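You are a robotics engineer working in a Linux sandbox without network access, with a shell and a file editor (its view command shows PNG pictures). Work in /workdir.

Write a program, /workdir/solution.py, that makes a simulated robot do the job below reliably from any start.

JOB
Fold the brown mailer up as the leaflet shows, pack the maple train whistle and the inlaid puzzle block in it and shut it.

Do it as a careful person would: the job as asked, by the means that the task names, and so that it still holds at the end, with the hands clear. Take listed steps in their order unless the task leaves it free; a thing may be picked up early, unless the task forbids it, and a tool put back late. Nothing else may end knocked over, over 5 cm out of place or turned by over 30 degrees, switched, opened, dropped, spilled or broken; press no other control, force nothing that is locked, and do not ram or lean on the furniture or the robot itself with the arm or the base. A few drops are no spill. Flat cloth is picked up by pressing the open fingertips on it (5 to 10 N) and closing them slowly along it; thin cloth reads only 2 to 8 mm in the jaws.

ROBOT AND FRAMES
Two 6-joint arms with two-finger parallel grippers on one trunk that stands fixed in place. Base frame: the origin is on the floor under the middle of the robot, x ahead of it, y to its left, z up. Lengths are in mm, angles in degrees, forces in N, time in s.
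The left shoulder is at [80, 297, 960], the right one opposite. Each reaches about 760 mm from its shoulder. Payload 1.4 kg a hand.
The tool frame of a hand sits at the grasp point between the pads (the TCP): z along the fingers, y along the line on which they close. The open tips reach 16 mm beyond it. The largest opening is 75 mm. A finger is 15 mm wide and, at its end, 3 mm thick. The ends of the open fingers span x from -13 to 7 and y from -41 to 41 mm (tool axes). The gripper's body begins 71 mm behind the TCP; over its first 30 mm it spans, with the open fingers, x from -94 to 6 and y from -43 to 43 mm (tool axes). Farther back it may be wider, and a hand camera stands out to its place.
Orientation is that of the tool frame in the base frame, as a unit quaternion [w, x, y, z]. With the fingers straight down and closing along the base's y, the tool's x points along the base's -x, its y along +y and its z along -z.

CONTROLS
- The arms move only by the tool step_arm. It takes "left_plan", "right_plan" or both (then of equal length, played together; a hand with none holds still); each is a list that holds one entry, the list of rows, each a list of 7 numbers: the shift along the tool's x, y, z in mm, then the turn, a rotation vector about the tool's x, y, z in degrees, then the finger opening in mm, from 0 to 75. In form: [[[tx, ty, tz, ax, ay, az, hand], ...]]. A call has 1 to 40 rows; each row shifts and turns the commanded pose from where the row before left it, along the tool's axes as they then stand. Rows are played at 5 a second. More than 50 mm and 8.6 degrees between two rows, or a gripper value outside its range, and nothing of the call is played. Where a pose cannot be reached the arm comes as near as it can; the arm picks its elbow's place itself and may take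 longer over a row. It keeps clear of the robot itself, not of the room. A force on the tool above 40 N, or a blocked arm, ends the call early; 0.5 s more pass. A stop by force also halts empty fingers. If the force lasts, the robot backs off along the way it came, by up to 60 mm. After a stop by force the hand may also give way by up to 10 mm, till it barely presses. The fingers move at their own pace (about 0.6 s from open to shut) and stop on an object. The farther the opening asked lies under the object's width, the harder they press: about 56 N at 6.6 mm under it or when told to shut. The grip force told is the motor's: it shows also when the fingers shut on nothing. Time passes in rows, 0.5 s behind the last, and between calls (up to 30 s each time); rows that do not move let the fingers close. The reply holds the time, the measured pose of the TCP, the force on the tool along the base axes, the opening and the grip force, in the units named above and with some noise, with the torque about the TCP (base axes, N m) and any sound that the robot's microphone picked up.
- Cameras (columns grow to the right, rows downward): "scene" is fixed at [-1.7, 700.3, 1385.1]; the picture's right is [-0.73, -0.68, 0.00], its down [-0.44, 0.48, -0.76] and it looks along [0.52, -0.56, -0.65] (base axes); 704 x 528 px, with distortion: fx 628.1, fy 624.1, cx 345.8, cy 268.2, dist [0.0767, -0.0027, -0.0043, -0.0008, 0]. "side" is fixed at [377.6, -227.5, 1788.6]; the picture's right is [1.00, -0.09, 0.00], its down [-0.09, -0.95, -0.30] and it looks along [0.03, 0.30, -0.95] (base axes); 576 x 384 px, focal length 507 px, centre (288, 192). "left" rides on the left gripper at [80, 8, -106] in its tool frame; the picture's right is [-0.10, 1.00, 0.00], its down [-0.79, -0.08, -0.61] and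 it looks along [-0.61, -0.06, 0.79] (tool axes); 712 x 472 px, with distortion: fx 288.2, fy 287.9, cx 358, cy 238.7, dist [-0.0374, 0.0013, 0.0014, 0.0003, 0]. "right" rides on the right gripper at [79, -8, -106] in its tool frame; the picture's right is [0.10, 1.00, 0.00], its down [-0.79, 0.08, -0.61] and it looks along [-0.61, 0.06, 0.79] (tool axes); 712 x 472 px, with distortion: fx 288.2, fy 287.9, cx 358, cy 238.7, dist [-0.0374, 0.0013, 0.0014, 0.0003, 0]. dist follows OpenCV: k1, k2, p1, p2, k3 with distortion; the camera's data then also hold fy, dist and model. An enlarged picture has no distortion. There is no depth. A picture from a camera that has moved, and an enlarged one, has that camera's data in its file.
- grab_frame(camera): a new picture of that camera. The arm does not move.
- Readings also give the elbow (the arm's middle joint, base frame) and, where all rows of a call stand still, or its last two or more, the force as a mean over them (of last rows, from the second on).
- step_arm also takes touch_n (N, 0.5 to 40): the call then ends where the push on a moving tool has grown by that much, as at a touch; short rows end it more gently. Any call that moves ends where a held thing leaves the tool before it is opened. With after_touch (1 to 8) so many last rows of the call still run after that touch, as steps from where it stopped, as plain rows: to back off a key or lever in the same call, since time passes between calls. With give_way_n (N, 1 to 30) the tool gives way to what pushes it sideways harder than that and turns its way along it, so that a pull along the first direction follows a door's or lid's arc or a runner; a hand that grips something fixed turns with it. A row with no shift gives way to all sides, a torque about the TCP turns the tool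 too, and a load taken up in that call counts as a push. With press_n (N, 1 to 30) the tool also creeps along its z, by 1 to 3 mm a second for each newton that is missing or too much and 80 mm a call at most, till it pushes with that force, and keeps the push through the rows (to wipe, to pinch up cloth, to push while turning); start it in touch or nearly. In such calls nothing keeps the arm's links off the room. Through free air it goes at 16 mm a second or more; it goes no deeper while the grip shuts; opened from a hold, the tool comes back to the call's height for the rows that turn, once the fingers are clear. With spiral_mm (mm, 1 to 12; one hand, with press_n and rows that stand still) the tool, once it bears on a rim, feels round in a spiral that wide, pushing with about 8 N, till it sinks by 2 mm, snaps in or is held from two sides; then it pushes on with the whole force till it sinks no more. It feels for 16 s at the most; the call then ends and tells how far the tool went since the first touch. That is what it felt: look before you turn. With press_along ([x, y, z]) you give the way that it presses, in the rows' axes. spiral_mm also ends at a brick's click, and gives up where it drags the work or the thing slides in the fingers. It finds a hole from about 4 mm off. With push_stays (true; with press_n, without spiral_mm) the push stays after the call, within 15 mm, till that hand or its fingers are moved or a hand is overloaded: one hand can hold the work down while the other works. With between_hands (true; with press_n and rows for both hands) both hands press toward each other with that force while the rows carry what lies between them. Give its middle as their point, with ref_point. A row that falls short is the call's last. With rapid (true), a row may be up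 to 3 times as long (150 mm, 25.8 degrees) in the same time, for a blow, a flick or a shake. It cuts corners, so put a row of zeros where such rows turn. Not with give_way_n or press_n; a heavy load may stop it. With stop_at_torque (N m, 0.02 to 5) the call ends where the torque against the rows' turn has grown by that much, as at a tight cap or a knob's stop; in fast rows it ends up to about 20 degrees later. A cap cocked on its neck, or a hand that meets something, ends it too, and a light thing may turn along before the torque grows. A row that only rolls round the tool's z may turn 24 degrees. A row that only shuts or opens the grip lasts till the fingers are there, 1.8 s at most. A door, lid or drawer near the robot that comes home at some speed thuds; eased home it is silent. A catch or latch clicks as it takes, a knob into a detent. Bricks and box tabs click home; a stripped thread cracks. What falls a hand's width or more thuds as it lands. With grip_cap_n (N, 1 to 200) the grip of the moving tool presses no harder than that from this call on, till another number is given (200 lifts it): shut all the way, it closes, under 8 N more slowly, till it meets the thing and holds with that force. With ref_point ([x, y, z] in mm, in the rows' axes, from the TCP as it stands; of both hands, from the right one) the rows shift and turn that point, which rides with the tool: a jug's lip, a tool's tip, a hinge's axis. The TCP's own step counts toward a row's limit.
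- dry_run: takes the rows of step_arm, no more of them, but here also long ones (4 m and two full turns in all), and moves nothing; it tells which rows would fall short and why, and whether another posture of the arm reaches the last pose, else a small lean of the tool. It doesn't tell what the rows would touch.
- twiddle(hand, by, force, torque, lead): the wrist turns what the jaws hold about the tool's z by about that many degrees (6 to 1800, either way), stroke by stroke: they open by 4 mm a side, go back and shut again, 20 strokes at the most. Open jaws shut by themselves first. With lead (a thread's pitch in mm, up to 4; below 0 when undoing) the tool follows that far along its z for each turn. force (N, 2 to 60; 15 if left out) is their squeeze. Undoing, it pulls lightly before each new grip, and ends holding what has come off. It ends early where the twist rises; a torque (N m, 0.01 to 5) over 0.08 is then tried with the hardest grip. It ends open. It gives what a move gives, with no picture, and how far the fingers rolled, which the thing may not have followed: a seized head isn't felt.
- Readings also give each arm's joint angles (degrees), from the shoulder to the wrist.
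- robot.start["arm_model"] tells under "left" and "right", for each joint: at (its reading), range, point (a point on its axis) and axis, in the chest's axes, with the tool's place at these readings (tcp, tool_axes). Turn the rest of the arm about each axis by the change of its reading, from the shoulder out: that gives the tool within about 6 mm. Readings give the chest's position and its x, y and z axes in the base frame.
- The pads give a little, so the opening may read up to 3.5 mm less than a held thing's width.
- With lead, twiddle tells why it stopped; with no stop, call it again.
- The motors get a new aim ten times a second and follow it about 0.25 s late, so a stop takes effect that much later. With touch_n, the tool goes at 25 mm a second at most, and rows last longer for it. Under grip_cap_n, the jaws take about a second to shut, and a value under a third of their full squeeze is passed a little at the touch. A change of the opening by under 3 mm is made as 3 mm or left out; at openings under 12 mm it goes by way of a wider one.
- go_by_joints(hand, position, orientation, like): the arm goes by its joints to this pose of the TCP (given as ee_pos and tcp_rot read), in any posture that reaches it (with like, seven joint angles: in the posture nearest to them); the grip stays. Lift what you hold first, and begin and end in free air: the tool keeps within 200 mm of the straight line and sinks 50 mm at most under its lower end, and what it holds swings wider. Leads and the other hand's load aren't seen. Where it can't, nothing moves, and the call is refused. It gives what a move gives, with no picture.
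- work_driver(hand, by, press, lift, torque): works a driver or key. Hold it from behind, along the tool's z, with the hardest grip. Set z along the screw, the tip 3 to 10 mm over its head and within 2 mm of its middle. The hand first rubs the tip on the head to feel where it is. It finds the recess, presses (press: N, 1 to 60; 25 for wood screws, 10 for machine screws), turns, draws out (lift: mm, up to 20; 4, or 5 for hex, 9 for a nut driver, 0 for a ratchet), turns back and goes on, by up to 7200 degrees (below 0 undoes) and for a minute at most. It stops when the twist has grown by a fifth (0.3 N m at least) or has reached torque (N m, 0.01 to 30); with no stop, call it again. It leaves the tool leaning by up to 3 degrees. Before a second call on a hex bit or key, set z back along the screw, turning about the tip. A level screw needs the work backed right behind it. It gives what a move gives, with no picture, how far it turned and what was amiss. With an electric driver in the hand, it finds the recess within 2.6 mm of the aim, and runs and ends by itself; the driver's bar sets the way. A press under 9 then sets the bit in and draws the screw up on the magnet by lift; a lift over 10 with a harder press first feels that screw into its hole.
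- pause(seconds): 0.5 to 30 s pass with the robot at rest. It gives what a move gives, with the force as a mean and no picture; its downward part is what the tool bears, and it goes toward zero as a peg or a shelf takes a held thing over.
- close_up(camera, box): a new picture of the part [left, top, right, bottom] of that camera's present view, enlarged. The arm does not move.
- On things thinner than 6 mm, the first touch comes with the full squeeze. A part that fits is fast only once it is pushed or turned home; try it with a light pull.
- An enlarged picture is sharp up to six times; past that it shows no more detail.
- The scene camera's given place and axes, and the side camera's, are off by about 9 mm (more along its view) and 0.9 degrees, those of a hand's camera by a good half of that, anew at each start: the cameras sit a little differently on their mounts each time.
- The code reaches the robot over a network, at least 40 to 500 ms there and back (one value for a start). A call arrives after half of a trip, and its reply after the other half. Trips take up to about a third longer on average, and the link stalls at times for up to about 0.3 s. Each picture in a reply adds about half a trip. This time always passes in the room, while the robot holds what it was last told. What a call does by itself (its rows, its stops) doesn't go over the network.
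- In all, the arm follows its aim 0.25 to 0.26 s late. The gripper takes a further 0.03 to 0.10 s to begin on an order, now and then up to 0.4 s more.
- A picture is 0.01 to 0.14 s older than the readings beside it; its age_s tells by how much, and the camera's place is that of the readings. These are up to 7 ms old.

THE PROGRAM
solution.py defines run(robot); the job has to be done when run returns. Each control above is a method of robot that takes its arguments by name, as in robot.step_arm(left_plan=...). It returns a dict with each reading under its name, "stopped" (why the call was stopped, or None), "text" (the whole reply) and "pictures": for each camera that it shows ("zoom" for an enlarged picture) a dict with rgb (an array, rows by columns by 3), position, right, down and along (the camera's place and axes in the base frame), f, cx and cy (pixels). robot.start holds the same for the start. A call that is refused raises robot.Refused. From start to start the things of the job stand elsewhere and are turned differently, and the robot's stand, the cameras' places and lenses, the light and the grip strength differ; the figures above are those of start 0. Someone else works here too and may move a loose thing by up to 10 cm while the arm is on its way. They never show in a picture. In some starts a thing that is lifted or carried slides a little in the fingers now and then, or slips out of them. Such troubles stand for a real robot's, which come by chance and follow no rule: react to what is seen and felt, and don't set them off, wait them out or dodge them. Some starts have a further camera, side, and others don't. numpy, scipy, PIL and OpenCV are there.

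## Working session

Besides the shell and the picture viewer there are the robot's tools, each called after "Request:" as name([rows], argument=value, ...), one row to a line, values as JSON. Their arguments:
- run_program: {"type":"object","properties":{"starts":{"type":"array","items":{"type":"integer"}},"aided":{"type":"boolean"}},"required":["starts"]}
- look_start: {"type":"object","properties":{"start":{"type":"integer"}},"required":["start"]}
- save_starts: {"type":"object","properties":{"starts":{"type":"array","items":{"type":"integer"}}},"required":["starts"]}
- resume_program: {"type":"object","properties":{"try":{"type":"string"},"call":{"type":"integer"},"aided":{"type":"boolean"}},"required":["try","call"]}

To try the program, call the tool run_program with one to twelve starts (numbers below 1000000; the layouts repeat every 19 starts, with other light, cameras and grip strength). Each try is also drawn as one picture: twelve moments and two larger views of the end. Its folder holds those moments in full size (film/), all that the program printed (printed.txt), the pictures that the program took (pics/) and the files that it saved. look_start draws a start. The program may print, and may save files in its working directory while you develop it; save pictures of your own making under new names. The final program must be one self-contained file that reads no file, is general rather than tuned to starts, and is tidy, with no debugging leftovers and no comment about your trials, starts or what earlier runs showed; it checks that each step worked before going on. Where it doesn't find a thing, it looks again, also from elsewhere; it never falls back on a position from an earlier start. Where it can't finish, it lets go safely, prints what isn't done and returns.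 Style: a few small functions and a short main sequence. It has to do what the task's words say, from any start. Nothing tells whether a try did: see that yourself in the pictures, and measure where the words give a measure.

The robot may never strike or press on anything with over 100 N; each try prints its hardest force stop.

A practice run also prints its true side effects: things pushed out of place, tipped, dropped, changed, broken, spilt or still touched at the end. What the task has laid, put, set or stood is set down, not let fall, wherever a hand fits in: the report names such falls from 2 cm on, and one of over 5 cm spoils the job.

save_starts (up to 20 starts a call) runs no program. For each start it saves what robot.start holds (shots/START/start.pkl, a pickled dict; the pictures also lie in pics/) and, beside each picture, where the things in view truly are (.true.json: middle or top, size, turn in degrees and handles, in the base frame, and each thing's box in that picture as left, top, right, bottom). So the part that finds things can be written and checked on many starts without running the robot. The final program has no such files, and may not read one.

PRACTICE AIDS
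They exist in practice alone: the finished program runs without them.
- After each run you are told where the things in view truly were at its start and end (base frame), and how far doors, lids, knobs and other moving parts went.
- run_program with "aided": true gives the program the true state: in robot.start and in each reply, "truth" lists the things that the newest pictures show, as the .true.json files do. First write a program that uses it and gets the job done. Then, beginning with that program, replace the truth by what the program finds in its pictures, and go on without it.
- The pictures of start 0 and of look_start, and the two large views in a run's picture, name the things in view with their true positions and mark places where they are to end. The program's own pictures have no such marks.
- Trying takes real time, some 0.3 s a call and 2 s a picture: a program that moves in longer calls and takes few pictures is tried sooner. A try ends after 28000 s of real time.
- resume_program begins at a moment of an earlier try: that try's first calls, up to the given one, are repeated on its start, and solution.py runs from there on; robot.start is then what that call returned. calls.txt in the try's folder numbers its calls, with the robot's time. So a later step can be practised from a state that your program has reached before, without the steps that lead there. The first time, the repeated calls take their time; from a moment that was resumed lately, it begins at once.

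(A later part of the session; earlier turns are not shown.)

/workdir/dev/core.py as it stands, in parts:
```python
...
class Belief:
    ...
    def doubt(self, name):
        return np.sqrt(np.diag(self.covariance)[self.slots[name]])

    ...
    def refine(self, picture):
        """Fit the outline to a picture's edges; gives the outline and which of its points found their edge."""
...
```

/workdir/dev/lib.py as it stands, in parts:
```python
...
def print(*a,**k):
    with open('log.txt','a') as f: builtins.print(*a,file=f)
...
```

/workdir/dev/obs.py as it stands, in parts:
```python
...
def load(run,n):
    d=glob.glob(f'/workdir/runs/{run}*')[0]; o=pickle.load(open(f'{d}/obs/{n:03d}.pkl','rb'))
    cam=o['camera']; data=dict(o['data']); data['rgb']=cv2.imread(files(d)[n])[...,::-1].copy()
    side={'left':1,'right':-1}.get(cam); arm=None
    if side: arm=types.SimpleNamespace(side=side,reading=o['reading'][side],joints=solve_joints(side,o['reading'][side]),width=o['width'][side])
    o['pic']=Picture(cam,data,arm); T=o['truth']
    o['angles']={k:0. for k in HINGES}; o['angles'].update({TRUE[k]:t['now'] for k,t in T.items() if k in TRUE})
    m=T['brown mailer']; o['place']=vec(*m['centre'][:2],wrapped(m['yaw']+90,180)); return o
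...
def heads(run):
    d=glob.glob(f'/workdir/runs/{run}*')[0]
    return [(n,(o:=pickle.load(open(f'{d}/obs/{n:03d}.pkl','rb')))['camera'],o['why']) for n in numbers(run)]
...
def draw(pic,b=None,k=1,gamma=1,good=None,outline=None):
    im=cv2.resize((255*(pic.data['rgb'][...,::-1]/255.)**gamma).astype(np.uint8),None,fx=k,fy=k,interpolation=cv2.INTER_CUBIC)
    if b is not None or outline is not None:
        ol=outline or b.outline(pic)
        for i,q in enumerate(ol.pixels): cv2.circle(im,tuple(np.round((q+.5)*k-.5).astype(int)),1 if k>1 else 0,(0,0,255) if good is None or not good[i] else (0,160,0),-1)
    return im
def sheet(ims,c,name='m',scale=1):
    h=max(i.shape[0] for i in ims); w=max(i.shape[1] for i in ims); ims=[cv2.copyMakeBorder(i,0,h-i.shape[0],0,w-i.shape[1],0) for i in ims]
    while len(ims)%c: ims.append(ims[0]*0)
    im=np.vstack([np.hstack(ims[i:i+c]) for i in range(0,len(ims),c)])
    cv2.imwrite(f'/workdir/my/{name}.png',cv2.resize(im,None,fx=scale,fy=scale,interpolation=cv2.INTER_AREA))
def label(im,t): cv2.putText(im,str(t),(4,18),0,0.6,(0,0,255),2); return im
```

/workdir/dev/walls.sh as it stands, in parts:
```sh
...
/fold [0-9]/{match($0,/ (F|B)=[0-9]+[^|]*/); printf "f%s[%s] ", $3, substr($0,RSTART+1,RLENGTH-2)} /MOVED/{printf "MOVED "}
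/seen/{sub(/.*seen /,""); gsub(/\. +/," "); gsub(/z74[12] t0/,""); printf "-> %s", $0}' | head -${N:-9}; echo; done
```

```bash
cd /workdir; f(){ sed -E 's/ z74[12] t0//; s/\. +/ /g' | cut -c1-190; }; echo == 43; sed -n '/MARK walls/,$p' runs/062_start43/log.txt | f | head -32; echo == 44;  sed -n '/MARK open/,$p' runs/062_start44/log.txt | f | head -40;  echo == 46;  sed -n '/MARK ears/,$p' runs/062_start46/log.txt | f | head -40
```

```text
== 43
MARK walls 206 t=712 F=82 B=73 Lf=-9 Lb=-4 Rb=-13 RW=3 | [431 186 -12.] 03:49
--- drag [385 195 0.]
pinch right [22 19 9 9 21 9 19 9 18 9 17 9 15 9 14.] 0.5
[215] shut r[ 87.9 -68.7  94.8] F[-2 -2  1] w2/55 F=82 B=71 Lf=-9 Lb=-4 Rb=-10 RW=7 | [434 207 -7.] z748 t6
[216] dragged r[ 89.7 -68.3  95.4] F[-2 -1  1] w2/54 F=82 B=71 Lf=-9 Lb=-4 Rb=-10 | [392 221 -1.] z749 t5
[218] away r[  95.3 -149.9  113.5] F[ 2  1 -1] w32/0 F=82 B=71 Lf=-9 Lb=-4 Rb=-10 | [392 220 0.]
[226] t=774 seen F=82 B=71 Lf=-9 Lb=-4 Rb=-10 | [392 220 0.]
--- drag [385 195 0.]
pinch right [15 19 9 9 15 9 14 9 14 9 14 9 13 9 13.] 0.5
[234] shut r[ 90.7 -66.2  98.4] F[-3 -2  1] w2/55 F=82 B=69 Lf=-9 Lb=-4 Rb=-11 | [390 220 0.] z749 t6
[235] dragged r[ 92.1 -64.3  97 ] F[ 4  2 -1] w2/55 F=82 B=69 Lf=-9 Lb=-4 Rb=-11 | [381 200 1.] z748 t6
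[237] away r[ 100.6 -148.4  115.8] F[ 3  2 -1] w32/0 F=81 B=69 Lf=-9 Lb=-4 Rb=-11 | [381 199 1.]
[245] t=835 seen F=81 B=69 Lf=-9 Lb=-4 Rb=-11 | [381 199 1.]
--- fold_ear right front
--- take_hold left
pinch left [ 6 14 7.] 0.6
[254] shut l[-61.6  54.6  33.6] F[-2  0  1] w2/55 F=87 B=70 Lf=-9 Lb=-4 Rb=-11 | [382 199 2.]
[259] t=870 seen F=87 B=70 Lf=-9 Lb=-4 Rb=-11 | [381 199 2.]
ear [10 18 21 17 22 18 25 24 12 10 10.] 4.617345924007147
[266] swept r[-40.7 -69.2  29.6] F[-2 -4  0] w0/42 F=87 B=70 Lf=-9 Lb=-4 Rf=115 Rb=-11 | [382 200 2.]
[273] t=938 seen F=87 B=70 Lf=-9 Lb=-4 Rf=68 Rb=-11 | [382 200 2.]
--- fold_ear right front
ear [27 26 24 22 20 17 15 12 9 12 10.] 2.107378869160247
[281] swept r[-43.4 -67.5  29.6] F[-3 -4  0] w0/42 F=87 B=70 Lf=-9 Lb=-4 Rf=105 Rb=-11 | [382 200 2.]
[287] t=999 seen F=87 B=70 Lf=-9 Lb=-4 Rf=68 Rb=-11 | [382 200 2.]
--- fold_ear right front
ear [27 26 24 22 20 17 15 12 9 12 10.] 2.1060894624205986
[296] swept r[-42.8 -67.7  28.6] F[-3 -4  0] w0/42 F=87 B=70 Lf=-9 Lb=-4 Rf=104 Rb=-11 | [381 200 2.]
[302] t=1061 seen F=87 B=70 Lf=-9 Lb=-4 Rf=68 Rb=-11 | [381 200 2.]
--- fold_ear right front
ear [27 26 23 22 20 17 15 12 9 12 10.] 2.110030499298949
[311] swept r[-43.6 -67.3  31.2] F[-4 -5  0] w0/42 F=87 B=70 Lf=-8 Lb=-4 Rf=105 Rb=-11 | [381 200 2.]
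== 44
MARK open 466 t=1438  | [374 63 -30.] 03:57
--- pack whistle
pack right [ 1 1 -1 -2.] 12.056866361528046
[478] grip r[ 360.7 -283.3   12.2] F[-1 -1  2] w31/56  | [374 63 -30.]
[487] laid r[ 30.6 -15.2  20.7] F[-1 -1  5] w31/56  | [374 63 -30.]
[499] t=1525 seen  | [374 63 -30.] [ 33.1 -13.2  11 ]
--- pack puzzle block
pack right [ 1 9 3 -2.] 11.706769290382287
[512] grip r[ 423.1 -221.3   20.9] F[2 1 2] w0/39  | [374 63 -30.]
[521] t=1586 seen  | [374 63 -30.] [ 33.1 -13.2  11 ]
--- pack puzzle block
pack right [ 4 -2 2 0.] 24.018088304723804
!! reach 527 (-2, 0, 'right', [4.0, 76.0, 28.0, 62.0, 97.0, -102.0])
[533] grip r[ 452 -198.4   24.7] F[-2 -2  1] w0/38  | [374 63 -30.]
[543] t=1646 seen  | [374 63 -30.] [ 33.1 -13.2  11 ]
--- pack puzzle block
pack right [-21 -45 3 -2.] 23328.2737426417
!! ITEM MOVED [-11.7  10.4   0 0 0 1 ]
[559] t=1697 seen  | [374 63 -30.] [ 33.1 -13.2  11 ]
--- pack puzzle block
pack right [-21 -46 3 -2.] 23328.573693438855
!! reach 567 (-16, 0, 'right', [4.0, 83.0, 14.0, 83.0, 90.0, -102.0])
!! reach 572 (-16, 0, 'right', [4.0, 86.0, 14.0, 80.0, 90.0, -102.0])
   >> 572 stopped in row 5 (right hand): the arm was blocked (hand on something outside); the commanded pose is now the measured one
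!! reach 573 (-16, 0, 'right', [4.0, 86.0, 14.0, 80.0, 90.0, -102.0])
   >> 573 stopped in row 25 (right hand): the arm was blocked (hand on something outside); the commanded pose is now the measured one
!! reach 574 (-16, 0, 'right', [4.0, 86.0, 14.0, 80.0, 90.0, -102.0])
[574] grip r[ 362.5 -249.1   -1.6] F[ 1 -4 28] w0/40  | [374 63 -30.]
!! reach 575 (-16, 0, 'right', [4.0, 86.0, 14.0, 80.0, 90.0, -102.0])
   >> 575 stopped in row 4 (right hand): the arm was blocked (hand on something outside); the commanded pose is now the measured one
!! reach 576 (-16, 0, 'right', [4.0, 86.0, 14.0, 80.0, 90.0, -102.0])
   >> 576 stopped in row 20 (right hand): the arm was blocked (hand on something outside); the commanded pose is now the measured one
!! reach 577 (-16, 0, 'right', [3.0, 81.0, 14.0, 85.0, 90.0, -104.0])
resync right [-0.2  0.5  0.4 -0.2 -0.3 -0.1]
[587] t=1779 seen  | [374 63 -30.] [ 33.1 -13.2  11 ]
UNFINISHED the puzzle block is not in the mailer  | [374 63 -30.]
== 46
MARK ears 347 t=1172 F=87 B=75 Lf=89 Lb=88 Rf=96 Rb=91 | [409 242 -1.] 03:55
--- fold_side left
[353] t=1188 seen F=85 B=75 Lf=89 Lb=88 Rf=96 Rb=91 | [387 249 1.]
pinch left [28 6 7 0 7.] 1.9
[362] shut l[40.5 96.2 38.3] F[-2  0  1] w2/60 F=85 B=75 Lf=89 Lb=89 Rf=96 Rb=91 | [387 249 1.]
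[363] beyond l[33 95.6 31.7] F[-3 -1  6] w2/59 F=85 B=92 Lf=89 Lb=90 Rf=96 Rb=91 | [389 248 1.]
[366] away l[ 5.9 97 65.4] F[ 3  0 -1] w32/0 F=85 B=86 Lf=89 Lb=88 Rf=96 Rb=91 | [389 248 1.]
side [13 12 13 14 23 30 17 12 16 13 11 13 13 12 12 12 12 20.] 3.159805258995907
[375] under l[ -0.9 208.4  10.2] F[ 2  2 -1] w0/45 F=86 B=85 Lf=89 Lb=88 RO=7 Rf=96 Rb=91 | [378 245 3.] z757 t8
[377] over l[-2.3 80.1 56 ] F[0 1 2] w57/0 F=87 B=85 LO=90 LT=72 LI=12 Lf=90 Lb=90 Rf=96 Rb=91 | [381 246 2.]
[378] shut l[-4.1 95.7  5.2] F[-3 -1  4] w8/59 r[-70.9 -30.8  33 ] F[-2 -4  5] w2/59 F=86 B=86 LO=90 LT=68 LI=112 Lf=90 Lb=90 Rf=96 Rb=91 | [382 247 2.]
MARK squeezed left 378 t=1237 F=86 B=86 LO=90 LT=68 LI=112 Lf=90 Lb=90 Rf=96 Rb=91 | [382 247 2.] 03:56
latch room 27
[379] lean 0 l[-4.9 95.5  5 ] F[1 0 4] w8/59 F=86 B=86 LO=90 LT=68 LI=112 Lf=90 Lb=90 Rf=96 Rb=91 | [382 247 2.]
latch room 26
[380] lean 4 l[-5.1 94.4  4.5] F[4 4 7] w8/59 F=86 B=86 LO=90 LT=70 LI=111 Lf=90 Lb=90 Rf=96 Rb=91 | [382 247 2.]
latch room 26
[381] lean 8 l[-5.6 93.5  3.9] F[ 2 10 12] w9/59 F=86 B=86 LO=90 LT=71 LI=109 Lf=90 Lb=90 Rf=96 Rb=91 | [382 247 2.]
latch room 26
[382] lean 12 l[-6.4 92.5  3.3] F[ 1 17 18] w10/59 F=86 B=86 LO=90 LT=73 LI=107 Lf=90 Lb=90 Rf=96 Rb=91 | [382 246 2.]
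latch room 26
[383] lean 16 l[-6.2 92.9  3.2] F[-3 21 24] w13/60 F=87 B=86 LO=90 LT=75 LI=106 Lf=90 Lb=90 Rf=96 Rb=91 | [382 246 2.]
latch room 15
[384] lean 20 l[-5.9 94.3  3.1] F[-7 20 26] w18/59 F=87 B=86 LO=90 LT=75 LI=105 Lf=90 Lb=90 Rf=96 Rb=91 | [382 245 2.]
latch room 4
[385] lean 24 l[-6.7 95.1  2.1] F[-8 20 28] w22/59 F=87 B=86 LO=91 LT=75 LI=105 Lf=90 Lb=90 Rf=96 Rb=91 | [383 245 2.]
[387] out l[-4.6 96.2 79.1] F[ 0  0 -2] w28/0 F=86 B=83 LO=52 LT=50 LI=65 Lf=89 Lb=87 Rf=96 Rb=91 | [382 247 2.]
[392] t=1270 seen F=86 B=83 LO=52 LT=50 LI=65 Lf=89 Lb=87 Rf=96 Rb=91 | [382 247 2.]
--- fold_side left
side [15 23 14 13 14 14 13 12 16 16 13 10 10 9 9 9 9 13.] 3.059466519010046
[400] under l[ -7.3 113.2  60.4] F[ 2  2 -1] w62/0 F=86 B=83 LO=52 LT=50 LI=65 Lf=89 Lb=87 Rf=96 Rb=91 | [382 248 2.]
[402] over l[-6.8 83.6 55.8] F[2 2 1] w57/0 F=86 B=83 LO=78 LT=49 LI=65 Lf=89 Lb=88 Rf=96 Rb=91 | [382 248 2.]
[403] shut l[-7.2 82.6 20 ] F[-6 -5 17] w45/54 r[-64.3 -27.6  32.9] F[0 0 5] w2/59 F=86 B=88 LO=86 LT=-6 LI=135 Lf=89 Lb=89 Rf=96 Rb=91 | [383 248 2.]
MARK squeezed left 403 t=1290 F=86 B=88 LO=86 LT=-6 LI=135 Lf=89 Lb=89 Rf=96 Rb=91 | [383 248 2.] 03:56
latch room 29
[404] lean 0 l[-7.7 83.1 16.9] F[-2 -5 13] w44/57 F=86 B=88 LO=87 LT=-4 LI=136 Lf=89 Lb=89 Rf=96 Rb=91 | [383 248 2.]
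latch room 29
   >> 405 stopped in row 4 (left hand): the held thing left the tool; the commanded pose is now the measured one
[407] out l[-9.6 96.3 86.7] F[ 0  0 -2] w28/0 F=86 B=84 LO=52 LT=23 LI=78 Lf=89 Lb=88 Rf=96 Rb=91 | [381 253 2.] z744 t1
resync left [ 0.3 -0.4  0.3 -0 0.4  0.2]
```

```bash
cd /workdir; for r in 38 41 44 45 48 50 51 53 55 56; do echo -n "$r: "; sed -n '/MARK ears/,/MARK open/p' runs/062_start$r/log.txt | python3 -c "
import sys,re
out=[]
for l in sys.stdin:
    m=re.match(r'\[\d+\] (lean \d+|out|shut|rim) (.)\[ *(\S+) +(\S+) +(\S+) *\]',l)
    if 'heard' in l: out.append('CLICK')
    if 'fold_side' in l: out.append('\n    '+l.split()[-1])
    if m and m[1]!='rim' and ' w2/' not in l[:60]:
        T=re.search(m[2].upper()+r'T=(\S+)',l); out.append(f\"{m[1].replace('lean ','')}:z{float(m[5]):.0f}T{T[1] if T else 90}\" if m[1]!='out' else f'out T{T[1] if T else 90}')
print(*out)"; done; head -4 runs/062_start43/log.txt; grep -h swept runs/062_start*/log.txt | grep -E " r\[ *-" | sed -E 's/F\[.*(Rf=[0-9]+).*/\1/' | tr '\n' ' '
```

```text
38: 
    left shut:z9T71 0:z9T71 4:z8T73 8:z8T74 12:z7T77 CLICK 16:z7T81 out T78 
    right shut:z9T74 0:z6T74 4:z6T75 8:z5T77 out T76 CLICK
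41: 
    left shut:z11T71 0:z11T71 4:z10T73 8:z10T75 CLICK 12:z9T80 out T79 
    right shut:z34T79 shut:z16T72 0:z14T73 4:z13T75 8:z13T77 out T76 CLICK
44: 
    left shut:z10T71 0:z10T71 4:z9T73 8:z9T75 12:z8T78 CLICK 16:z7T84 out T81 
    right shut:z21T72 0:z20T72 4:z18T74 8:z18T77 CLICK 12:z17T81 out T78
45: 
    left shut:z12T71 0:z11T71 4:z11T73 8:z11T76 CLICK 12:z11T80 out T77 
    right shut:z17T71 0:z16T71 4:z15T73 8:z15T76 CLICK 12:z14T80 out T77
48: 
    left shut:z12T69 0:z12T69 4:z11T71 8:z11T73 12:z10T77 CLICK 16:z10T81 out T79 
    right shut:z14T68 0:z13T68 4:z12T70 8:z12T71 12:z11T76 out T74 CLICK
50: 
    left shut:z14T72 0:z13T72 4:z13T74 8:z12T76 12:z11T79 CLICK 16:z10T82 out T77 
    right shut:z13T72 0:z11T72 4:z10T74 8:z10T76 out T75 CLICK
51: 
    left shut:z9T70 0:z9T70 4:z8T71 8:z7T73 12:z6T75 CLICK 16:z5T81 out T78 
    right shut:z17T74 0:z15T74 4:z14T76 out T75 CLICK
53: 
    left shut:z14T72 0:z13T72 4:z13T74 8:z13T76 CLICK 12:z13T80 out T78 
    right shut:z13T72 0:z12T72 4:z11T73 8:z11T75 12:z10T79 out T76 CLICK
55: 
    left shut:z12T75 0:z11T75 4:z11T77 8:z10T79 CLICK 12:z9T81 out T79 
    right shut:z13T70 0:z11T70 4:z11T72 8:z10T74 12:z10T78 out T76 CLICK
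56: 
    left shut:z11T71 0:z10T71 4:z10T73 8:z10T75 12:z9T78 CLICK 16:z9T82 out T78 
    right shut:z16T71 0:z15T71 4:z14T73 8:z14T76 CLICK 12:z13T80 out T77
resync left [ 0.2 -0.5 -0.2 -0.   0.   0.1]
resync right [ 0.  -0.5 -0.  -0.1 -0.1  0. ]
left [-0.5 -0.6  0.2  2.  -0.4  4.4  9.2  1.8 -0.8  1.4 -2.1  7.2  0.5  0.  -0.2] [0.3 0.4 0.4 0.4 0.1 0.4 2.1 2.  2.4 1.  1.  1.1 0.1 0.2 0.3]
right [ 0.   0.2  0.  -0.8  0.4 -0.2  2.3  1.1 -1.1  0.  -0.3 -0.5 -0.  -0.  -0. ] [0.4 0.6 0.7 0.8 0.3 0.7 4.9 3.8 4.  2.3 2.8 3.4 0.3 0.3 0.4]
[240] swept r[-39.3 -64.3  28.8] Rf=160 [219] swept r[-40.1 -64.1  30.5] Rf=163 [266] swept r[-40.7 -69.2  29.6] Rf=115 [281] swept r[-43.4 -67.5  29.6] Rf=105 [296] swept r[-42.8 -67.7  28.6] Rf=104 [311] swept r[-43.6 -67.3  31.2] Rf=105 [233] swept r[-41.8 -62.6  38.1] Rf=157 [276] swept r[-40.  -66.7  31.9] Rf=162 [263] swept r[-40.6 -64.6  30.6] Rf=160 [238] swept r[-41.  -64.1  33.4] Rf=156 [266] swept r[-39.8 -61.8  32.2] Rf=157 [279] swept r[-39.8 -67.2  32.1] Rf=154 [266] swept r[-39.1 -62.5  30.5] Rf=166 [287] swept r[-40.4 -66.4  33.7] Rf=152 [261] swept r[-40.2 -62.4  30.4] Rf=160 
```

```bash
cd /workdir; for r in 38 41 44 45 46 48 50 51 53 55 56; do echo -n "$r "; grep -E "^(left|right|gauge) " runs/062_start$r/log.txt | sed -E 's/\] \[.*//; s/ +/ /g' | tr '\n' ' '; echo; done; ls runs/062_start43/film
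```

```text
38 left [-0.5 -0.7 0.4 0.1 -0.7 0.5 1.7 -0.3 1.9 4.1 -0.6 -6.9 -0.2 0.3 0.  right [-0.4 -0.5 0.7 2.2 -1.1 0.2 10.8 -4.8 -0.3 -0.7 -2. -3.2 -0.3 0.2 0.2 gauge [-0.1 0.1 -0.1] 
41 left [-0.1 -1. 0.6 -0.5 -1.1 0.7 -0.4 3.3 2.3 -5. 2.8 8.9 0.1 0.2 0.3 right [-0.3 -0.3 -0. 2.5 -1. 1.3 10.3 -5.3 2.1 2.5 -0.1 -4. 0.5 -0.1 -0.1 gauge [-0. 0. -0.] 
44 left [-0.5 -0.7 0.5 3.4 -1.6 2.5 15.2 4.1 -2.4 -3.1 -3.8 5.1 -0.2 0. 0.  right [-0.4 -0.7 0.3 0.1 0. -0.2 -1.5 0.3 1. 1.7 -2.6 -8.9 -0.2 0.3 0.2 gauge [-0.1 -0.1 -0. ] 
45 left [-0.4 -0.8 0.5 -2.2 0.3 -1.2 -8.4 -2.1 1.1 -0.4 -1.7 0.9 -0.3 -0. 0.1 right [ 0.1 -0.5 -0. -2. 1. -1.9 -9.9 1. 0.9 1.2 -1.3 -6.4 -0.1 0.1 -0.  gauge [ 0.1 0. -0.2] 
46 left [-0.3 -0.9 0.7 0.8 -1.8 -0.8 4.7 4.1 0.9 1.2 -1.1 -4.5 -0.2 -0. -0.1 right [ 0.1 -0.7 -0. 1.2 1.5 -1.9 0.4 2.4 0.2 -3.9 -4.4 4. -0.1 -0.4 -0.2 gauge [-0. -0.1 -0.1] 
48 left [ 0.2 -0.8 0. 0.1 0.3 0.6 -0.4 0.9 0.1 0.6 -0.9 -0.1 -0.4 0.2 0.1 right [-0.1 -0.4 -0.2 -1.8 0.9 0.7 -9.6 -0.9 1.4 0.2 0.1 -3.6 0.2 0. 0.  gauge [0. 0. 0.1] 
50 left [-0.1 -1.1 0.9 3.1 -0.6 1.3 16.2 2.8 -0.8 -4.7 -7.3 0.5 -0.3 -0.1 0.  right [-0.3 -0.8 0.3 -0.5 -0.3 0.7 -4.2 -2.1 0.8 -2.1 -2. 4.7 -0.1 0.1 0.2 gauge [-0. -0. 0.1] 
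51 left [-0.6 -1.2 0.6 3.7 -2.5 3.2 17.6 6.9 -2.4 3.5 -2.9 1.9 0.1 0.5 0.2 right [-0.3 0.1 0.6 2.6 -0.1 -1.7 10.2 -2.3 -1. -4.3 -5.1 -0. -0. -0.5 -0.3 gauge [-0.1 -0.1 -0.1] 
53 left [ 0. -1. 0.6 -3.9 0.8 0.6 -15.6 -0.3 2.9 -0.6 -0.4 1.7 -0.3 0.2 0.2 right [ 0. -0.9 0.3 -0.8 2. 2. -4.8 1.8 1.7 1.7 -1.2 3.6 0. -0.1 -0.1 gauge [ 0.1 -0. -0. ] 
55 left [ 0.5 -1. 0.6 2.2 2. 0.1 10.5 -2.7 0.2 2.1 1.6 -5.6 -0.9 0. -0.  right [-0.5 -0.5 -0.4 -1.1 -1.3 -2.2 -8.2 -4.6 -0.3 -5. -0.7 1.7 0.3 -0.5 -0.3 gauge [-0. 0.1 0.3] 
56 left [ 0.2 -1. 0.3 -0.6 1.4 3.5 -2.3 0.3 -0.9 -1.2 -5.1 -4.2 -0.1 -0. -0.1 right [-0.7 -0.4 0.2 -0.8 -1.5 -2.4 -3.6 -1.4 1.2 -1.6 -3.5 2. -0.5 -0.1 -0.1 gauge [0. 0. 0.3] 
00_0s.png
01_51s.png
02_102s.png
03_152s.png
04_237s.png
05_378s.png
06_570s.png
07_711s.png
08_821s.png
09_922s.png
10_1054s.png
11_1123s.png
```

```bash
cd /workdir/dev; cat > t39.py <<'E'
from obs import *
run=sys.argv[1]; hs=heads(run); ns=[n for n,c,w in hs if w=='look']; print([(n,c) for n,c,w in hs if w=='look'])
ims=[]
for n in ns:
    o=load(run,n)
    if o['camera']=='right':
        b=o['belief']; ol,good=b.refine(o['pic']); print(n,len(good),good.sum(),b['right'],b.doubt('right')[6:12]); ims.append(label(draw(o['pic'],None,outline=ol,good=good),n))
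sheet(ims,3,scale=.7)
E
python3 t39.py 062_start43
```

```text
[(6, 'left'), (8, 'left'), (10, 'left'), (12, 'left'), (14, 'left'), (16, 'left'), (19, 'right'), (21, 'right'), (23, 'right'), (25, 'right'), (27, 'right')]
19 303 9 [-0.  -0.1 -0.  -0.2  0.1  0.2  1.7 -0.2  0.2 -0.1  0.  -0.2  0.  -0.  -0. ] [10.4  7.7  4.8  3.4  3.4  4.8]
21 297 11 [ 0.   0.1  0.  -0.9  0.4 -0.1  1.8  0.1 -0.9  0.5 -0.3  0.   0.   0.   0. ] [8.1 7.1 4.2 3.  3.3 4.5]
23 379 1 [-0.   0.1  0.  -0.9  0.4 -0.1  1.8 -0.  -0.9  0.5 -0.3  0.1  0.   0.   0. ] [8.  6.9 4.2 2.9 2.8 3.8]
25 377 8 [ 0.   0.2  0.  -0.8  0.4 -0.2  2.3  1.1 -1.1  0.  -0.3 -0.5 -0.  -0.  -0. ] [4.9 3.8 4.  2.3 2.8 3.4]
27 378 0 [ 0.   0.2  0.  -0.8  0.4 -0.2  2.3  1.1 -1.1  0.  -0.3 -0.5 -0.  -0.  -0. ] [4.9 3.8 4.  2.3 2.8 3.4]
```

View /workdir/my/m.png

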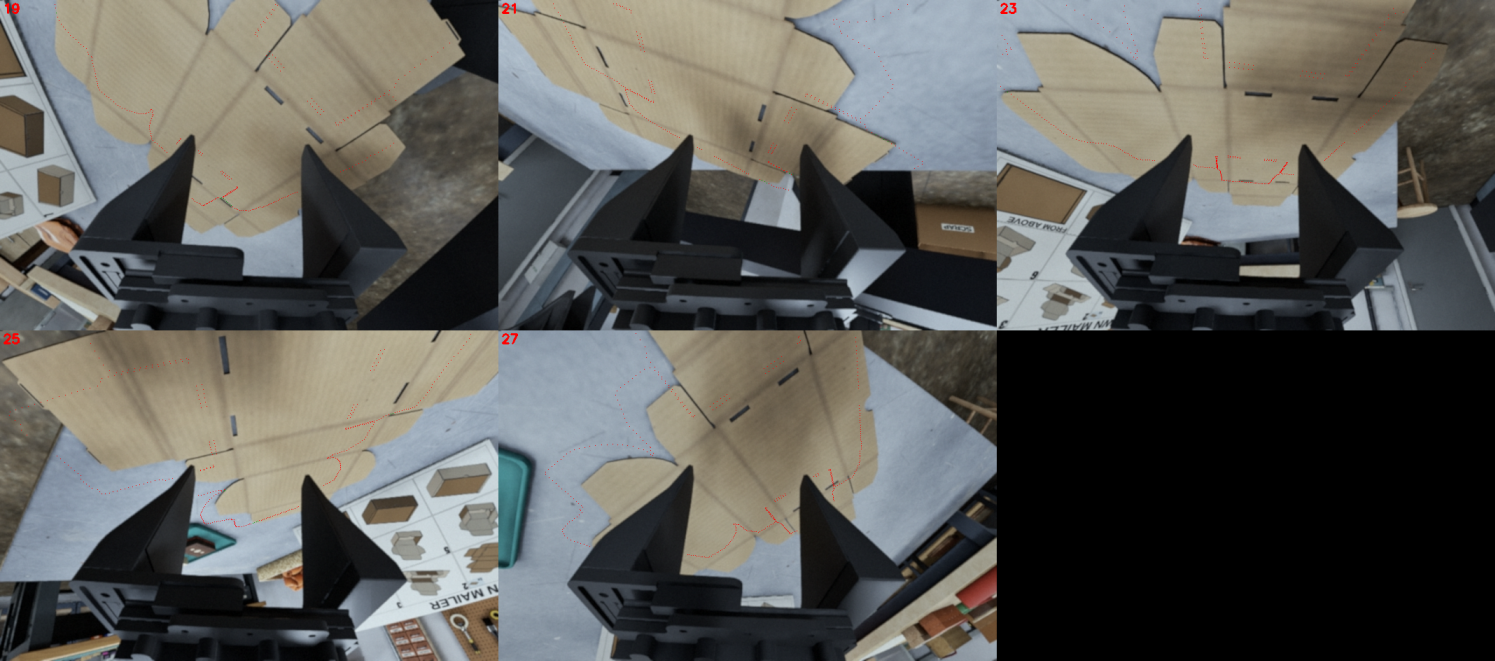

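```bash
cd /workdir; wc -l src/*.py dev/*.py; cat src/a_geometry.py src/b_arm.py src/c_mailer.py
```

```text
    96 src/a_geometry.py
    74 src/b_arm.py
   104 src/c_mailer.py
   202 src/d_vision.py
   168 src/e_rig.py
   305 src/f_moves.py
   166 src/g_walls.py
   221 src/h_sides.py
    77 src/i_pack.py
   157 src/j_lid.py
    16 src/m_main.py
     9 dev/build.py
  1606 dev/core.py
     4 dev/dry.py
     8 dev/ed.py
    54 dev/exp.py
    65 dev/geo.py
    19 dev/grid.py
   138 dev/harness.py
    14 dev/layouts.py
   145 dev/lib.py
   107 dev/model.py
    15 dev/mont.py
    36 dev/obs.py
    45 dev/plan.py
     9 dev/t1.py
     4 dev/t10.py
    20 dev/t11.py
     6 dev/t12.py
    15 dev/t13.py
    21 dev/t14.py
    25 dev/t15.py
     8 dev/t16.py
    12 dev/t17.py
    16 dev/t18.py
     6 dev/t19.py
    21 dev/t2.py
    11 dev/t20.py
    14 dev/t21.py
    20 dev/t22.py
    11 dev/t23.py
     6 dev/t24.py
     7 dev/t25.py
    27 dev/t26.py
    14 dev/t27.py
    12 dev/t28.py
    10 dev/t29.py
    31 dev/t3.py
    10 dev/t30.py
    13 dev/t31.py
     8 dev/t32.py
    14 dev/t33.py
    15 dev/t34.py
     7 dev/t35.py
    11 dev/t36.py
    10 dev/t37.py
     7 dev/t38.py
     8 dev/t39.py
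    13 dev/t4.py
    24 dev/t5.py
    21 dev/t6.py
    13 dev/t7.py
    12 dev/t8.py
    16 dev/t9.py
    17 dev/top.py
    54 dev/vis0.py
  4450 total
"""Fold a roll-end mailer (FEFCO 0427), pack a whistle and a puzzle block in it and shut it.

Lengths are in mm, angles in degrees, forces in N; a pose is a 4 x 4 matrix. The mailer's own frame
lies on the table under the middle of its floor, x toward the lid and y to the left.
"""
import re
from contextlib import contextmanager, suppress
from dataclasses import dataclass, replace
from functools import cache

import cv2
import numpy as np
from scipy.ndimage import gaussian_filter1d, map_coordinates
from scipy.spatial.distance import cdist
from scipy.spatial.transform import Rotation

X, Y, Z = np.eye(3)
TABLE = 740.0


class Unfinished(Exception):
    """A step that could not be made to work."""


class Astray(Exception):
    """Things are not as a motion was planned for; it is broken off, to be planned anew."""


# ---------------------------------------------------------------- geometry

def vec(*values):
    return np.array(values, float)


def unit(v):
    return v / np.linalg.norm(v, axis=-1, keepdims=True)


def dot(a, b):
    return (a * b).sum(-1)


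def turn(axis, angle):
    return Rotation.from_rotvec(np.multiply.outer(angle, axis), degrees=True).as_matrix()


def pose(position=(0, 0, 0), rotation=np.eye(3)):
    matrix = np.zeros(np.broadcast_shapes(np.shape(position)[:-1], rotation.shape[:-2]) + (4, 4))
    matrix[..., :3, :3], matrix[..., :3, 3], matrix[..., 3, 3] = rotation, position, 1
    return matrix


def inverse(matrix):
    return pose(-matrix[:3, :3].T @ matrix[:3, 3], matrix[:3, :3].T)


def apply(matrix, points):
    shift = matrix[..., :3, 3] if np.ndim(points) == 1 else matrix[..., None, :3, 3]
    return np.asarray(points, float) @ matrix[..., :3, :3].swapaxes(-1, -2) + shift


def on_table(place):
    """The pose for a place on the table: x, y and heading."""
    return pose((*place[:2], TABLE), turn(Z, place[2]))


def from_twist(twist):
    return pose(twist[:3], turn(twist[3:], 1))


def to_twist(matrix):
    return np.r_[matrix[:3, 3], Rotation.from_matrix(matrix[:3, :3]).as_rotvec(degrees=True)]


def axes_from(z, x):
    y = unit(np.cross(z, x))
    return np.stack([np.cross(y, unit(z)), y, unit(z)], -1)


def aim(heading, pitch, roll=0):
    """Tool axes with the fingers toward a heading, pitched below level; unrolled, they close sideways."""
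    return turn(Z, heading) @ turn(Y, pitch - 90) @ np.diag([-1.0, 1, -1]) @ turn(Z, roll)


def cos_sin(angle):
    return np.cos(np.radians(angle)), np.sin(np.radians(angle))


def between(a, b, angle):
    """The direction at an angle from one direction toward another, square to it."""
    cos, sin = cos_sin(np.expand_dims(angle, -1))
    return cos * a + sin * b


def wrapped(angle, period=360):
    return (angle + period / 2) % period - period / 2
# ---------------------------------------------------------------- arm kinematics

LEFT, RIGHT = 1, -1
HAND = {LEFT: "left", RIGHT: "right"}
UPPER_ARM, FOREARM, ELBOW_BEND, WRIST_LINK = 264.0, 252.2, 13.77, 74.0
WRIST = vec(-44, 0, -166.3)                      # the wrist's centre in the tool frame
JOINT_LOW, JOINT_HIGH = vec(-147, -87, 30, -87, 3, -117), vec(172, 117, 174, 87, 177, 117)
STIFFNESS = vec(80, 80, 80, 12, 12, 12)          # N m / rad
FRICTION_LAG = vec(0.17, 0.58, 0.2, 0.15, 0.3, 0.3)
DROOP = vec(0, -0.6, 0, 0, 0, 0)                 # what the commands must make up for the arm's weight
SAG = vec(0, 0.14, 0, 0.3, 0.7, 0.5) / 100       # hidden bend for each mm of the gripper's lever
FINGERTIP = vec(5, 0, 15.5)


def shoulder(side):
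    return vec(60, 300 * side, 960)


def linkage(side, joints):
    """A point on each joint's axis, these axes, and the tool's pose, for one set of angles or many."""
    swing, upper, elbow, pitch, yaw, roll = np.moveaxis(joints, -1, 0)
    forward, hand = between(X, Y, -side * swing), upper + elbow + pitch
    across = np.cross(Z, forward)
    root = shoulder(side) + 20 * forward
    middle = root + UPPER_ARM * between(Z, forward, upper)
    bend = middle + FOREARM * between(Z, forward, upper + elbow - ELBOW_BEND)
    wrist = bend + WRIST_LINK * between(Z, forward, hand)
    fingers = between(between(Z, forward, hand), across, side * (yaw - 90))
    tool = axes_from(fingers, between(Z, forward, hand + 90)) @ turn(Z, -side * roll)
    points = np.broadcast_arrays(shoulder(side), root, middle, bend, wrist, wrist)
    axes = np.broadcast_arrays(-side * Z, across, across, across, side * between(Z, forward, hand - 90), -side * fingers)
    return np.stack(points, -2), np.stack(axes, -2), pose(wrist - tool @ WRIST, tool)


def solve_joints(side, tool):
    """Joint angles for a tool pose; out of reach, the elbow's angle comes out below its limit."""
    wrist = apply(tool, WRIST) - shoulder(side)
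    heading = np.degrees(np.arctan2(wrist[..., 1], wrist[..., 0]))
    forward, thumb, fingers = between(X, Y, heading), tool[..., :3, 0], tool[..., :3, 2]
    hand = (np.degrees(np.arctan2(dot(fingers, forward), fingers[..., 2])) + 45) % 360 - 45
    rise, run = cos_sin(hand)
    out, up = dot(wrist, forward) - 20 - WRIST_LINK * run, wrist[..., 2] - WRIST_LINK * rise
    stretch = (out ** 2 + up ** 2 - UPPER_ARM ** 2 - FOREARM ** 2) / (2 * UPPER_ARM * FOREARM)
    elbow = np.arccos(np.clip(stretch, -1, 1))
    upper = np.degrees(np.arctan2(out, up) - np.arctan2(FOREARM * np.sin(elbow), UPPER_ARM + FOREARM * np.cos(elbow)))
    elbow = np.degrees(elbow) + ELBOW_BEND
    yaw = np.degrees(np.arcsin(np.clip(dot(fingers, np.cross(Z, forward)), -1, 1)))
    unrolled = between(Z, forward, hand + 90)
    roll = np.degrees(np.arctan2(dot(np.cross(unrolled, thumb), fingers), dot(unrolled, thumb)))
    return np.stack([-side * heading, upper, elbow, hand - upper - elbow, 90 + side * yaw, -side * roll], -1)


def joint_torques(side, joints, force, point):
    """Torques (N mm) with which the joints exert a force at a point given in the tool frame."""
    points, axes, tool = linkage(side, joints)
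    return np.cross(axes, apply(tool, point)[..., None, :] - points) @ force


def sag(side, joints):
    return SAG * joint_torques(side, joints, -Z, (-40, 0, -100))


def true_pose(side, joints, errors):
    """Where the tool is at these readings; errors are six joint offsets and a shift."""
    return pose(errors[6:9]) @ linkage(side, joints + errors[:6] + sag(side, joints))[2]


def readings_for(side, tool, errors):
    joints = solve_joints(side, pose(-errors[6:9]) @ tool) - errors[:6]
    return joints - sag(side, joints)


def joint_margin(joints):
    return np.minimum(joints - JOINT_LOW, JOINT_HIGH - joints).min(-1)
# ---------------------------------------------------------------- the mailer's shape

BOARD = 3.0


@dataclass
class Panel:
    parent: str
    hinge: np.ndarray      # a point on the crease, in the flat blank
    axis: np.ndarray
    corners: np.ndarray    # convex outline in the flat blank, counter-clockwise


def make_panels():
    def panel(parent, hinge, axis, corners):
        hull = cv2.convexHull(np.float32(corners))[:, 0]
        return Panel(parent, vec(*hinge, BOARD / 2), axis, hull.astype(float))

    def mirrored(corners, sx, sy):
        return [(sx * x, sy * y) for x, y in corners]

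    def wide(corners):
        return corners + mirrored(corners, 1, -1)

    def long(corners, side):
        return mirrored(corners, 1, side) + mirrored(corners, -1, side)

    ear = [(62, 95), (116, 95), (114, 125.5), (100, 150.3), (66, 150.3), (62, 147)]
    wing = [(121.5, 88), (227, 88), (209.5, 137.5), (170.5, 137.5), (154, 129.5), (141, 121), (132, 113),
            (126, 105), (122.3, 96)]
    panels = {
        "floor": panel("", (0, 0), X, wide([(59, 98.2), (-59, 98.2)])),
        "front": panel("floor", (-59, 0), Y, wide([(-59, 95.7), (-118.3, 95.7)])),
        "back": panel("floor", (59, 0), -Y, wide([(59, 95.7), (118.5, 95.7)])),
        "lid": panel("back", (118.3, 0), -Y, wide([(118.5, 88), (233.7, 88)])),
        "tuck": panel("lid", (233.7, 0), -Y, wide([(233.7, 82.7), (264, 82.7), (276, 80), (284, 71), (286.5, 60)])),
    }
    for side, name in HAND.items():
        for part, parent, crease, corners in (
                ("outer", "floor", 98.2, long([(60.6, 98.2), (60.6, 157.5)], side)),
                ("rim", f"{name} outer", 157.3, long([(56.6, 157.5), (56.6, 164)], side)),
                ("inner", f"{name} rim", 164, long([(56.3, 164), (53.6, 222)], side)),
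                ("front ear", "front", 95, mirrored(ear, -1, side)),
                ("back ear", "back", 95, mirrored(ear, 1, side)),
                ("wing", "lid", 87.7, mirrored(wing, 1, side))):
            panels[f"{name} {part}"] = panel(parent, (0, side * crease), side * X, corners)
    return panels


PANELS = make_panels()
HINGES = list(PANELS)[1:]


def panel_pose(name, angles):
    """The pose that takes a panel from the flat blank to where it is when the creases are at these angles."""
    if name == "floor":
        return np.eye(4)
    panel = PANELS[name]
    fold = turn(panel.axis, angles[name])
    return panel_pose(panel.parent, angles) @ pose(panel.hinge - fold @ panel.hinge, fold)


def panel_poses(place, angles):
    return {name: place @ panel_pose(name, angles) for name in PANELS}


def carried_by(name):
    """The hinges between a panel and the floor."""
    return [] if name == "floor" else [name] + carried_by(PANELS[name].parent)


def edge_normals(corners):
    edges = np.roll(corners, -1, 0) - corners
    return unit(np.column_stack([edges[:, 1], -edges[:, 0]]))


NORMALS = {name: edge_normals(panel.corners) for name, panel in PANELS.items()}


def outside_by(name, points):
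    """How far points of the flat blank's plane lie outside a panel (below zero: inside)."""
    return (points[..., :2] @ NORMALS[name].T - (PANELS[name].corners * NORMALS[name]).sum(1)).max(-1)


def outline_samples(spacing=4.0):
    """Points along all panels' borders: (panel, point, outward normal, the crease it lies on or '')."""
    samples = []
    for name, panel in PANELS.items():
        for start, end, normal in zip(panel.corners, np.roll(panel.corners, -1, 0), NORMALS[name]):
            count = max(1, int(np.linalg.norm(end - start) / spacing))
            for point in start + np.outer((np.arange(count) + 0.5) / count, end - start):
                joined = [other for other in PANELS if outside_by(other, point + normal) < 0.3 and other != name]
                crease = max(joined + [name], key=list(PANELS).index) if joined else ""
                if name.endswith("inner") and abs(point[1]) > 221 and 19 < abs(point[0]) < 43:
                    point = point + 3 * normal
                if not (name == "front" and point[0] < -118 and abs(point[1]) < 12):
                    samples.append((name, (*point, 0), (*normal, 0), crease))
    for x in np.r_[-41:-20:spacing, 21:42:spacing]:
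        for y, inward in ((89.7, 1), (94.6, -1), (-89.7, -1), (-94.6, 1)):
            samples.append(("floor", (x, y, 0), (0, inward, 0), ""))
    return [np.array(column) for column in zip(*samples)]


SAMPLE_PANEL, SAMPLE_POINT, SAMPLE_NORMAL, SAMPLE_CREASE = outline_samples()
```

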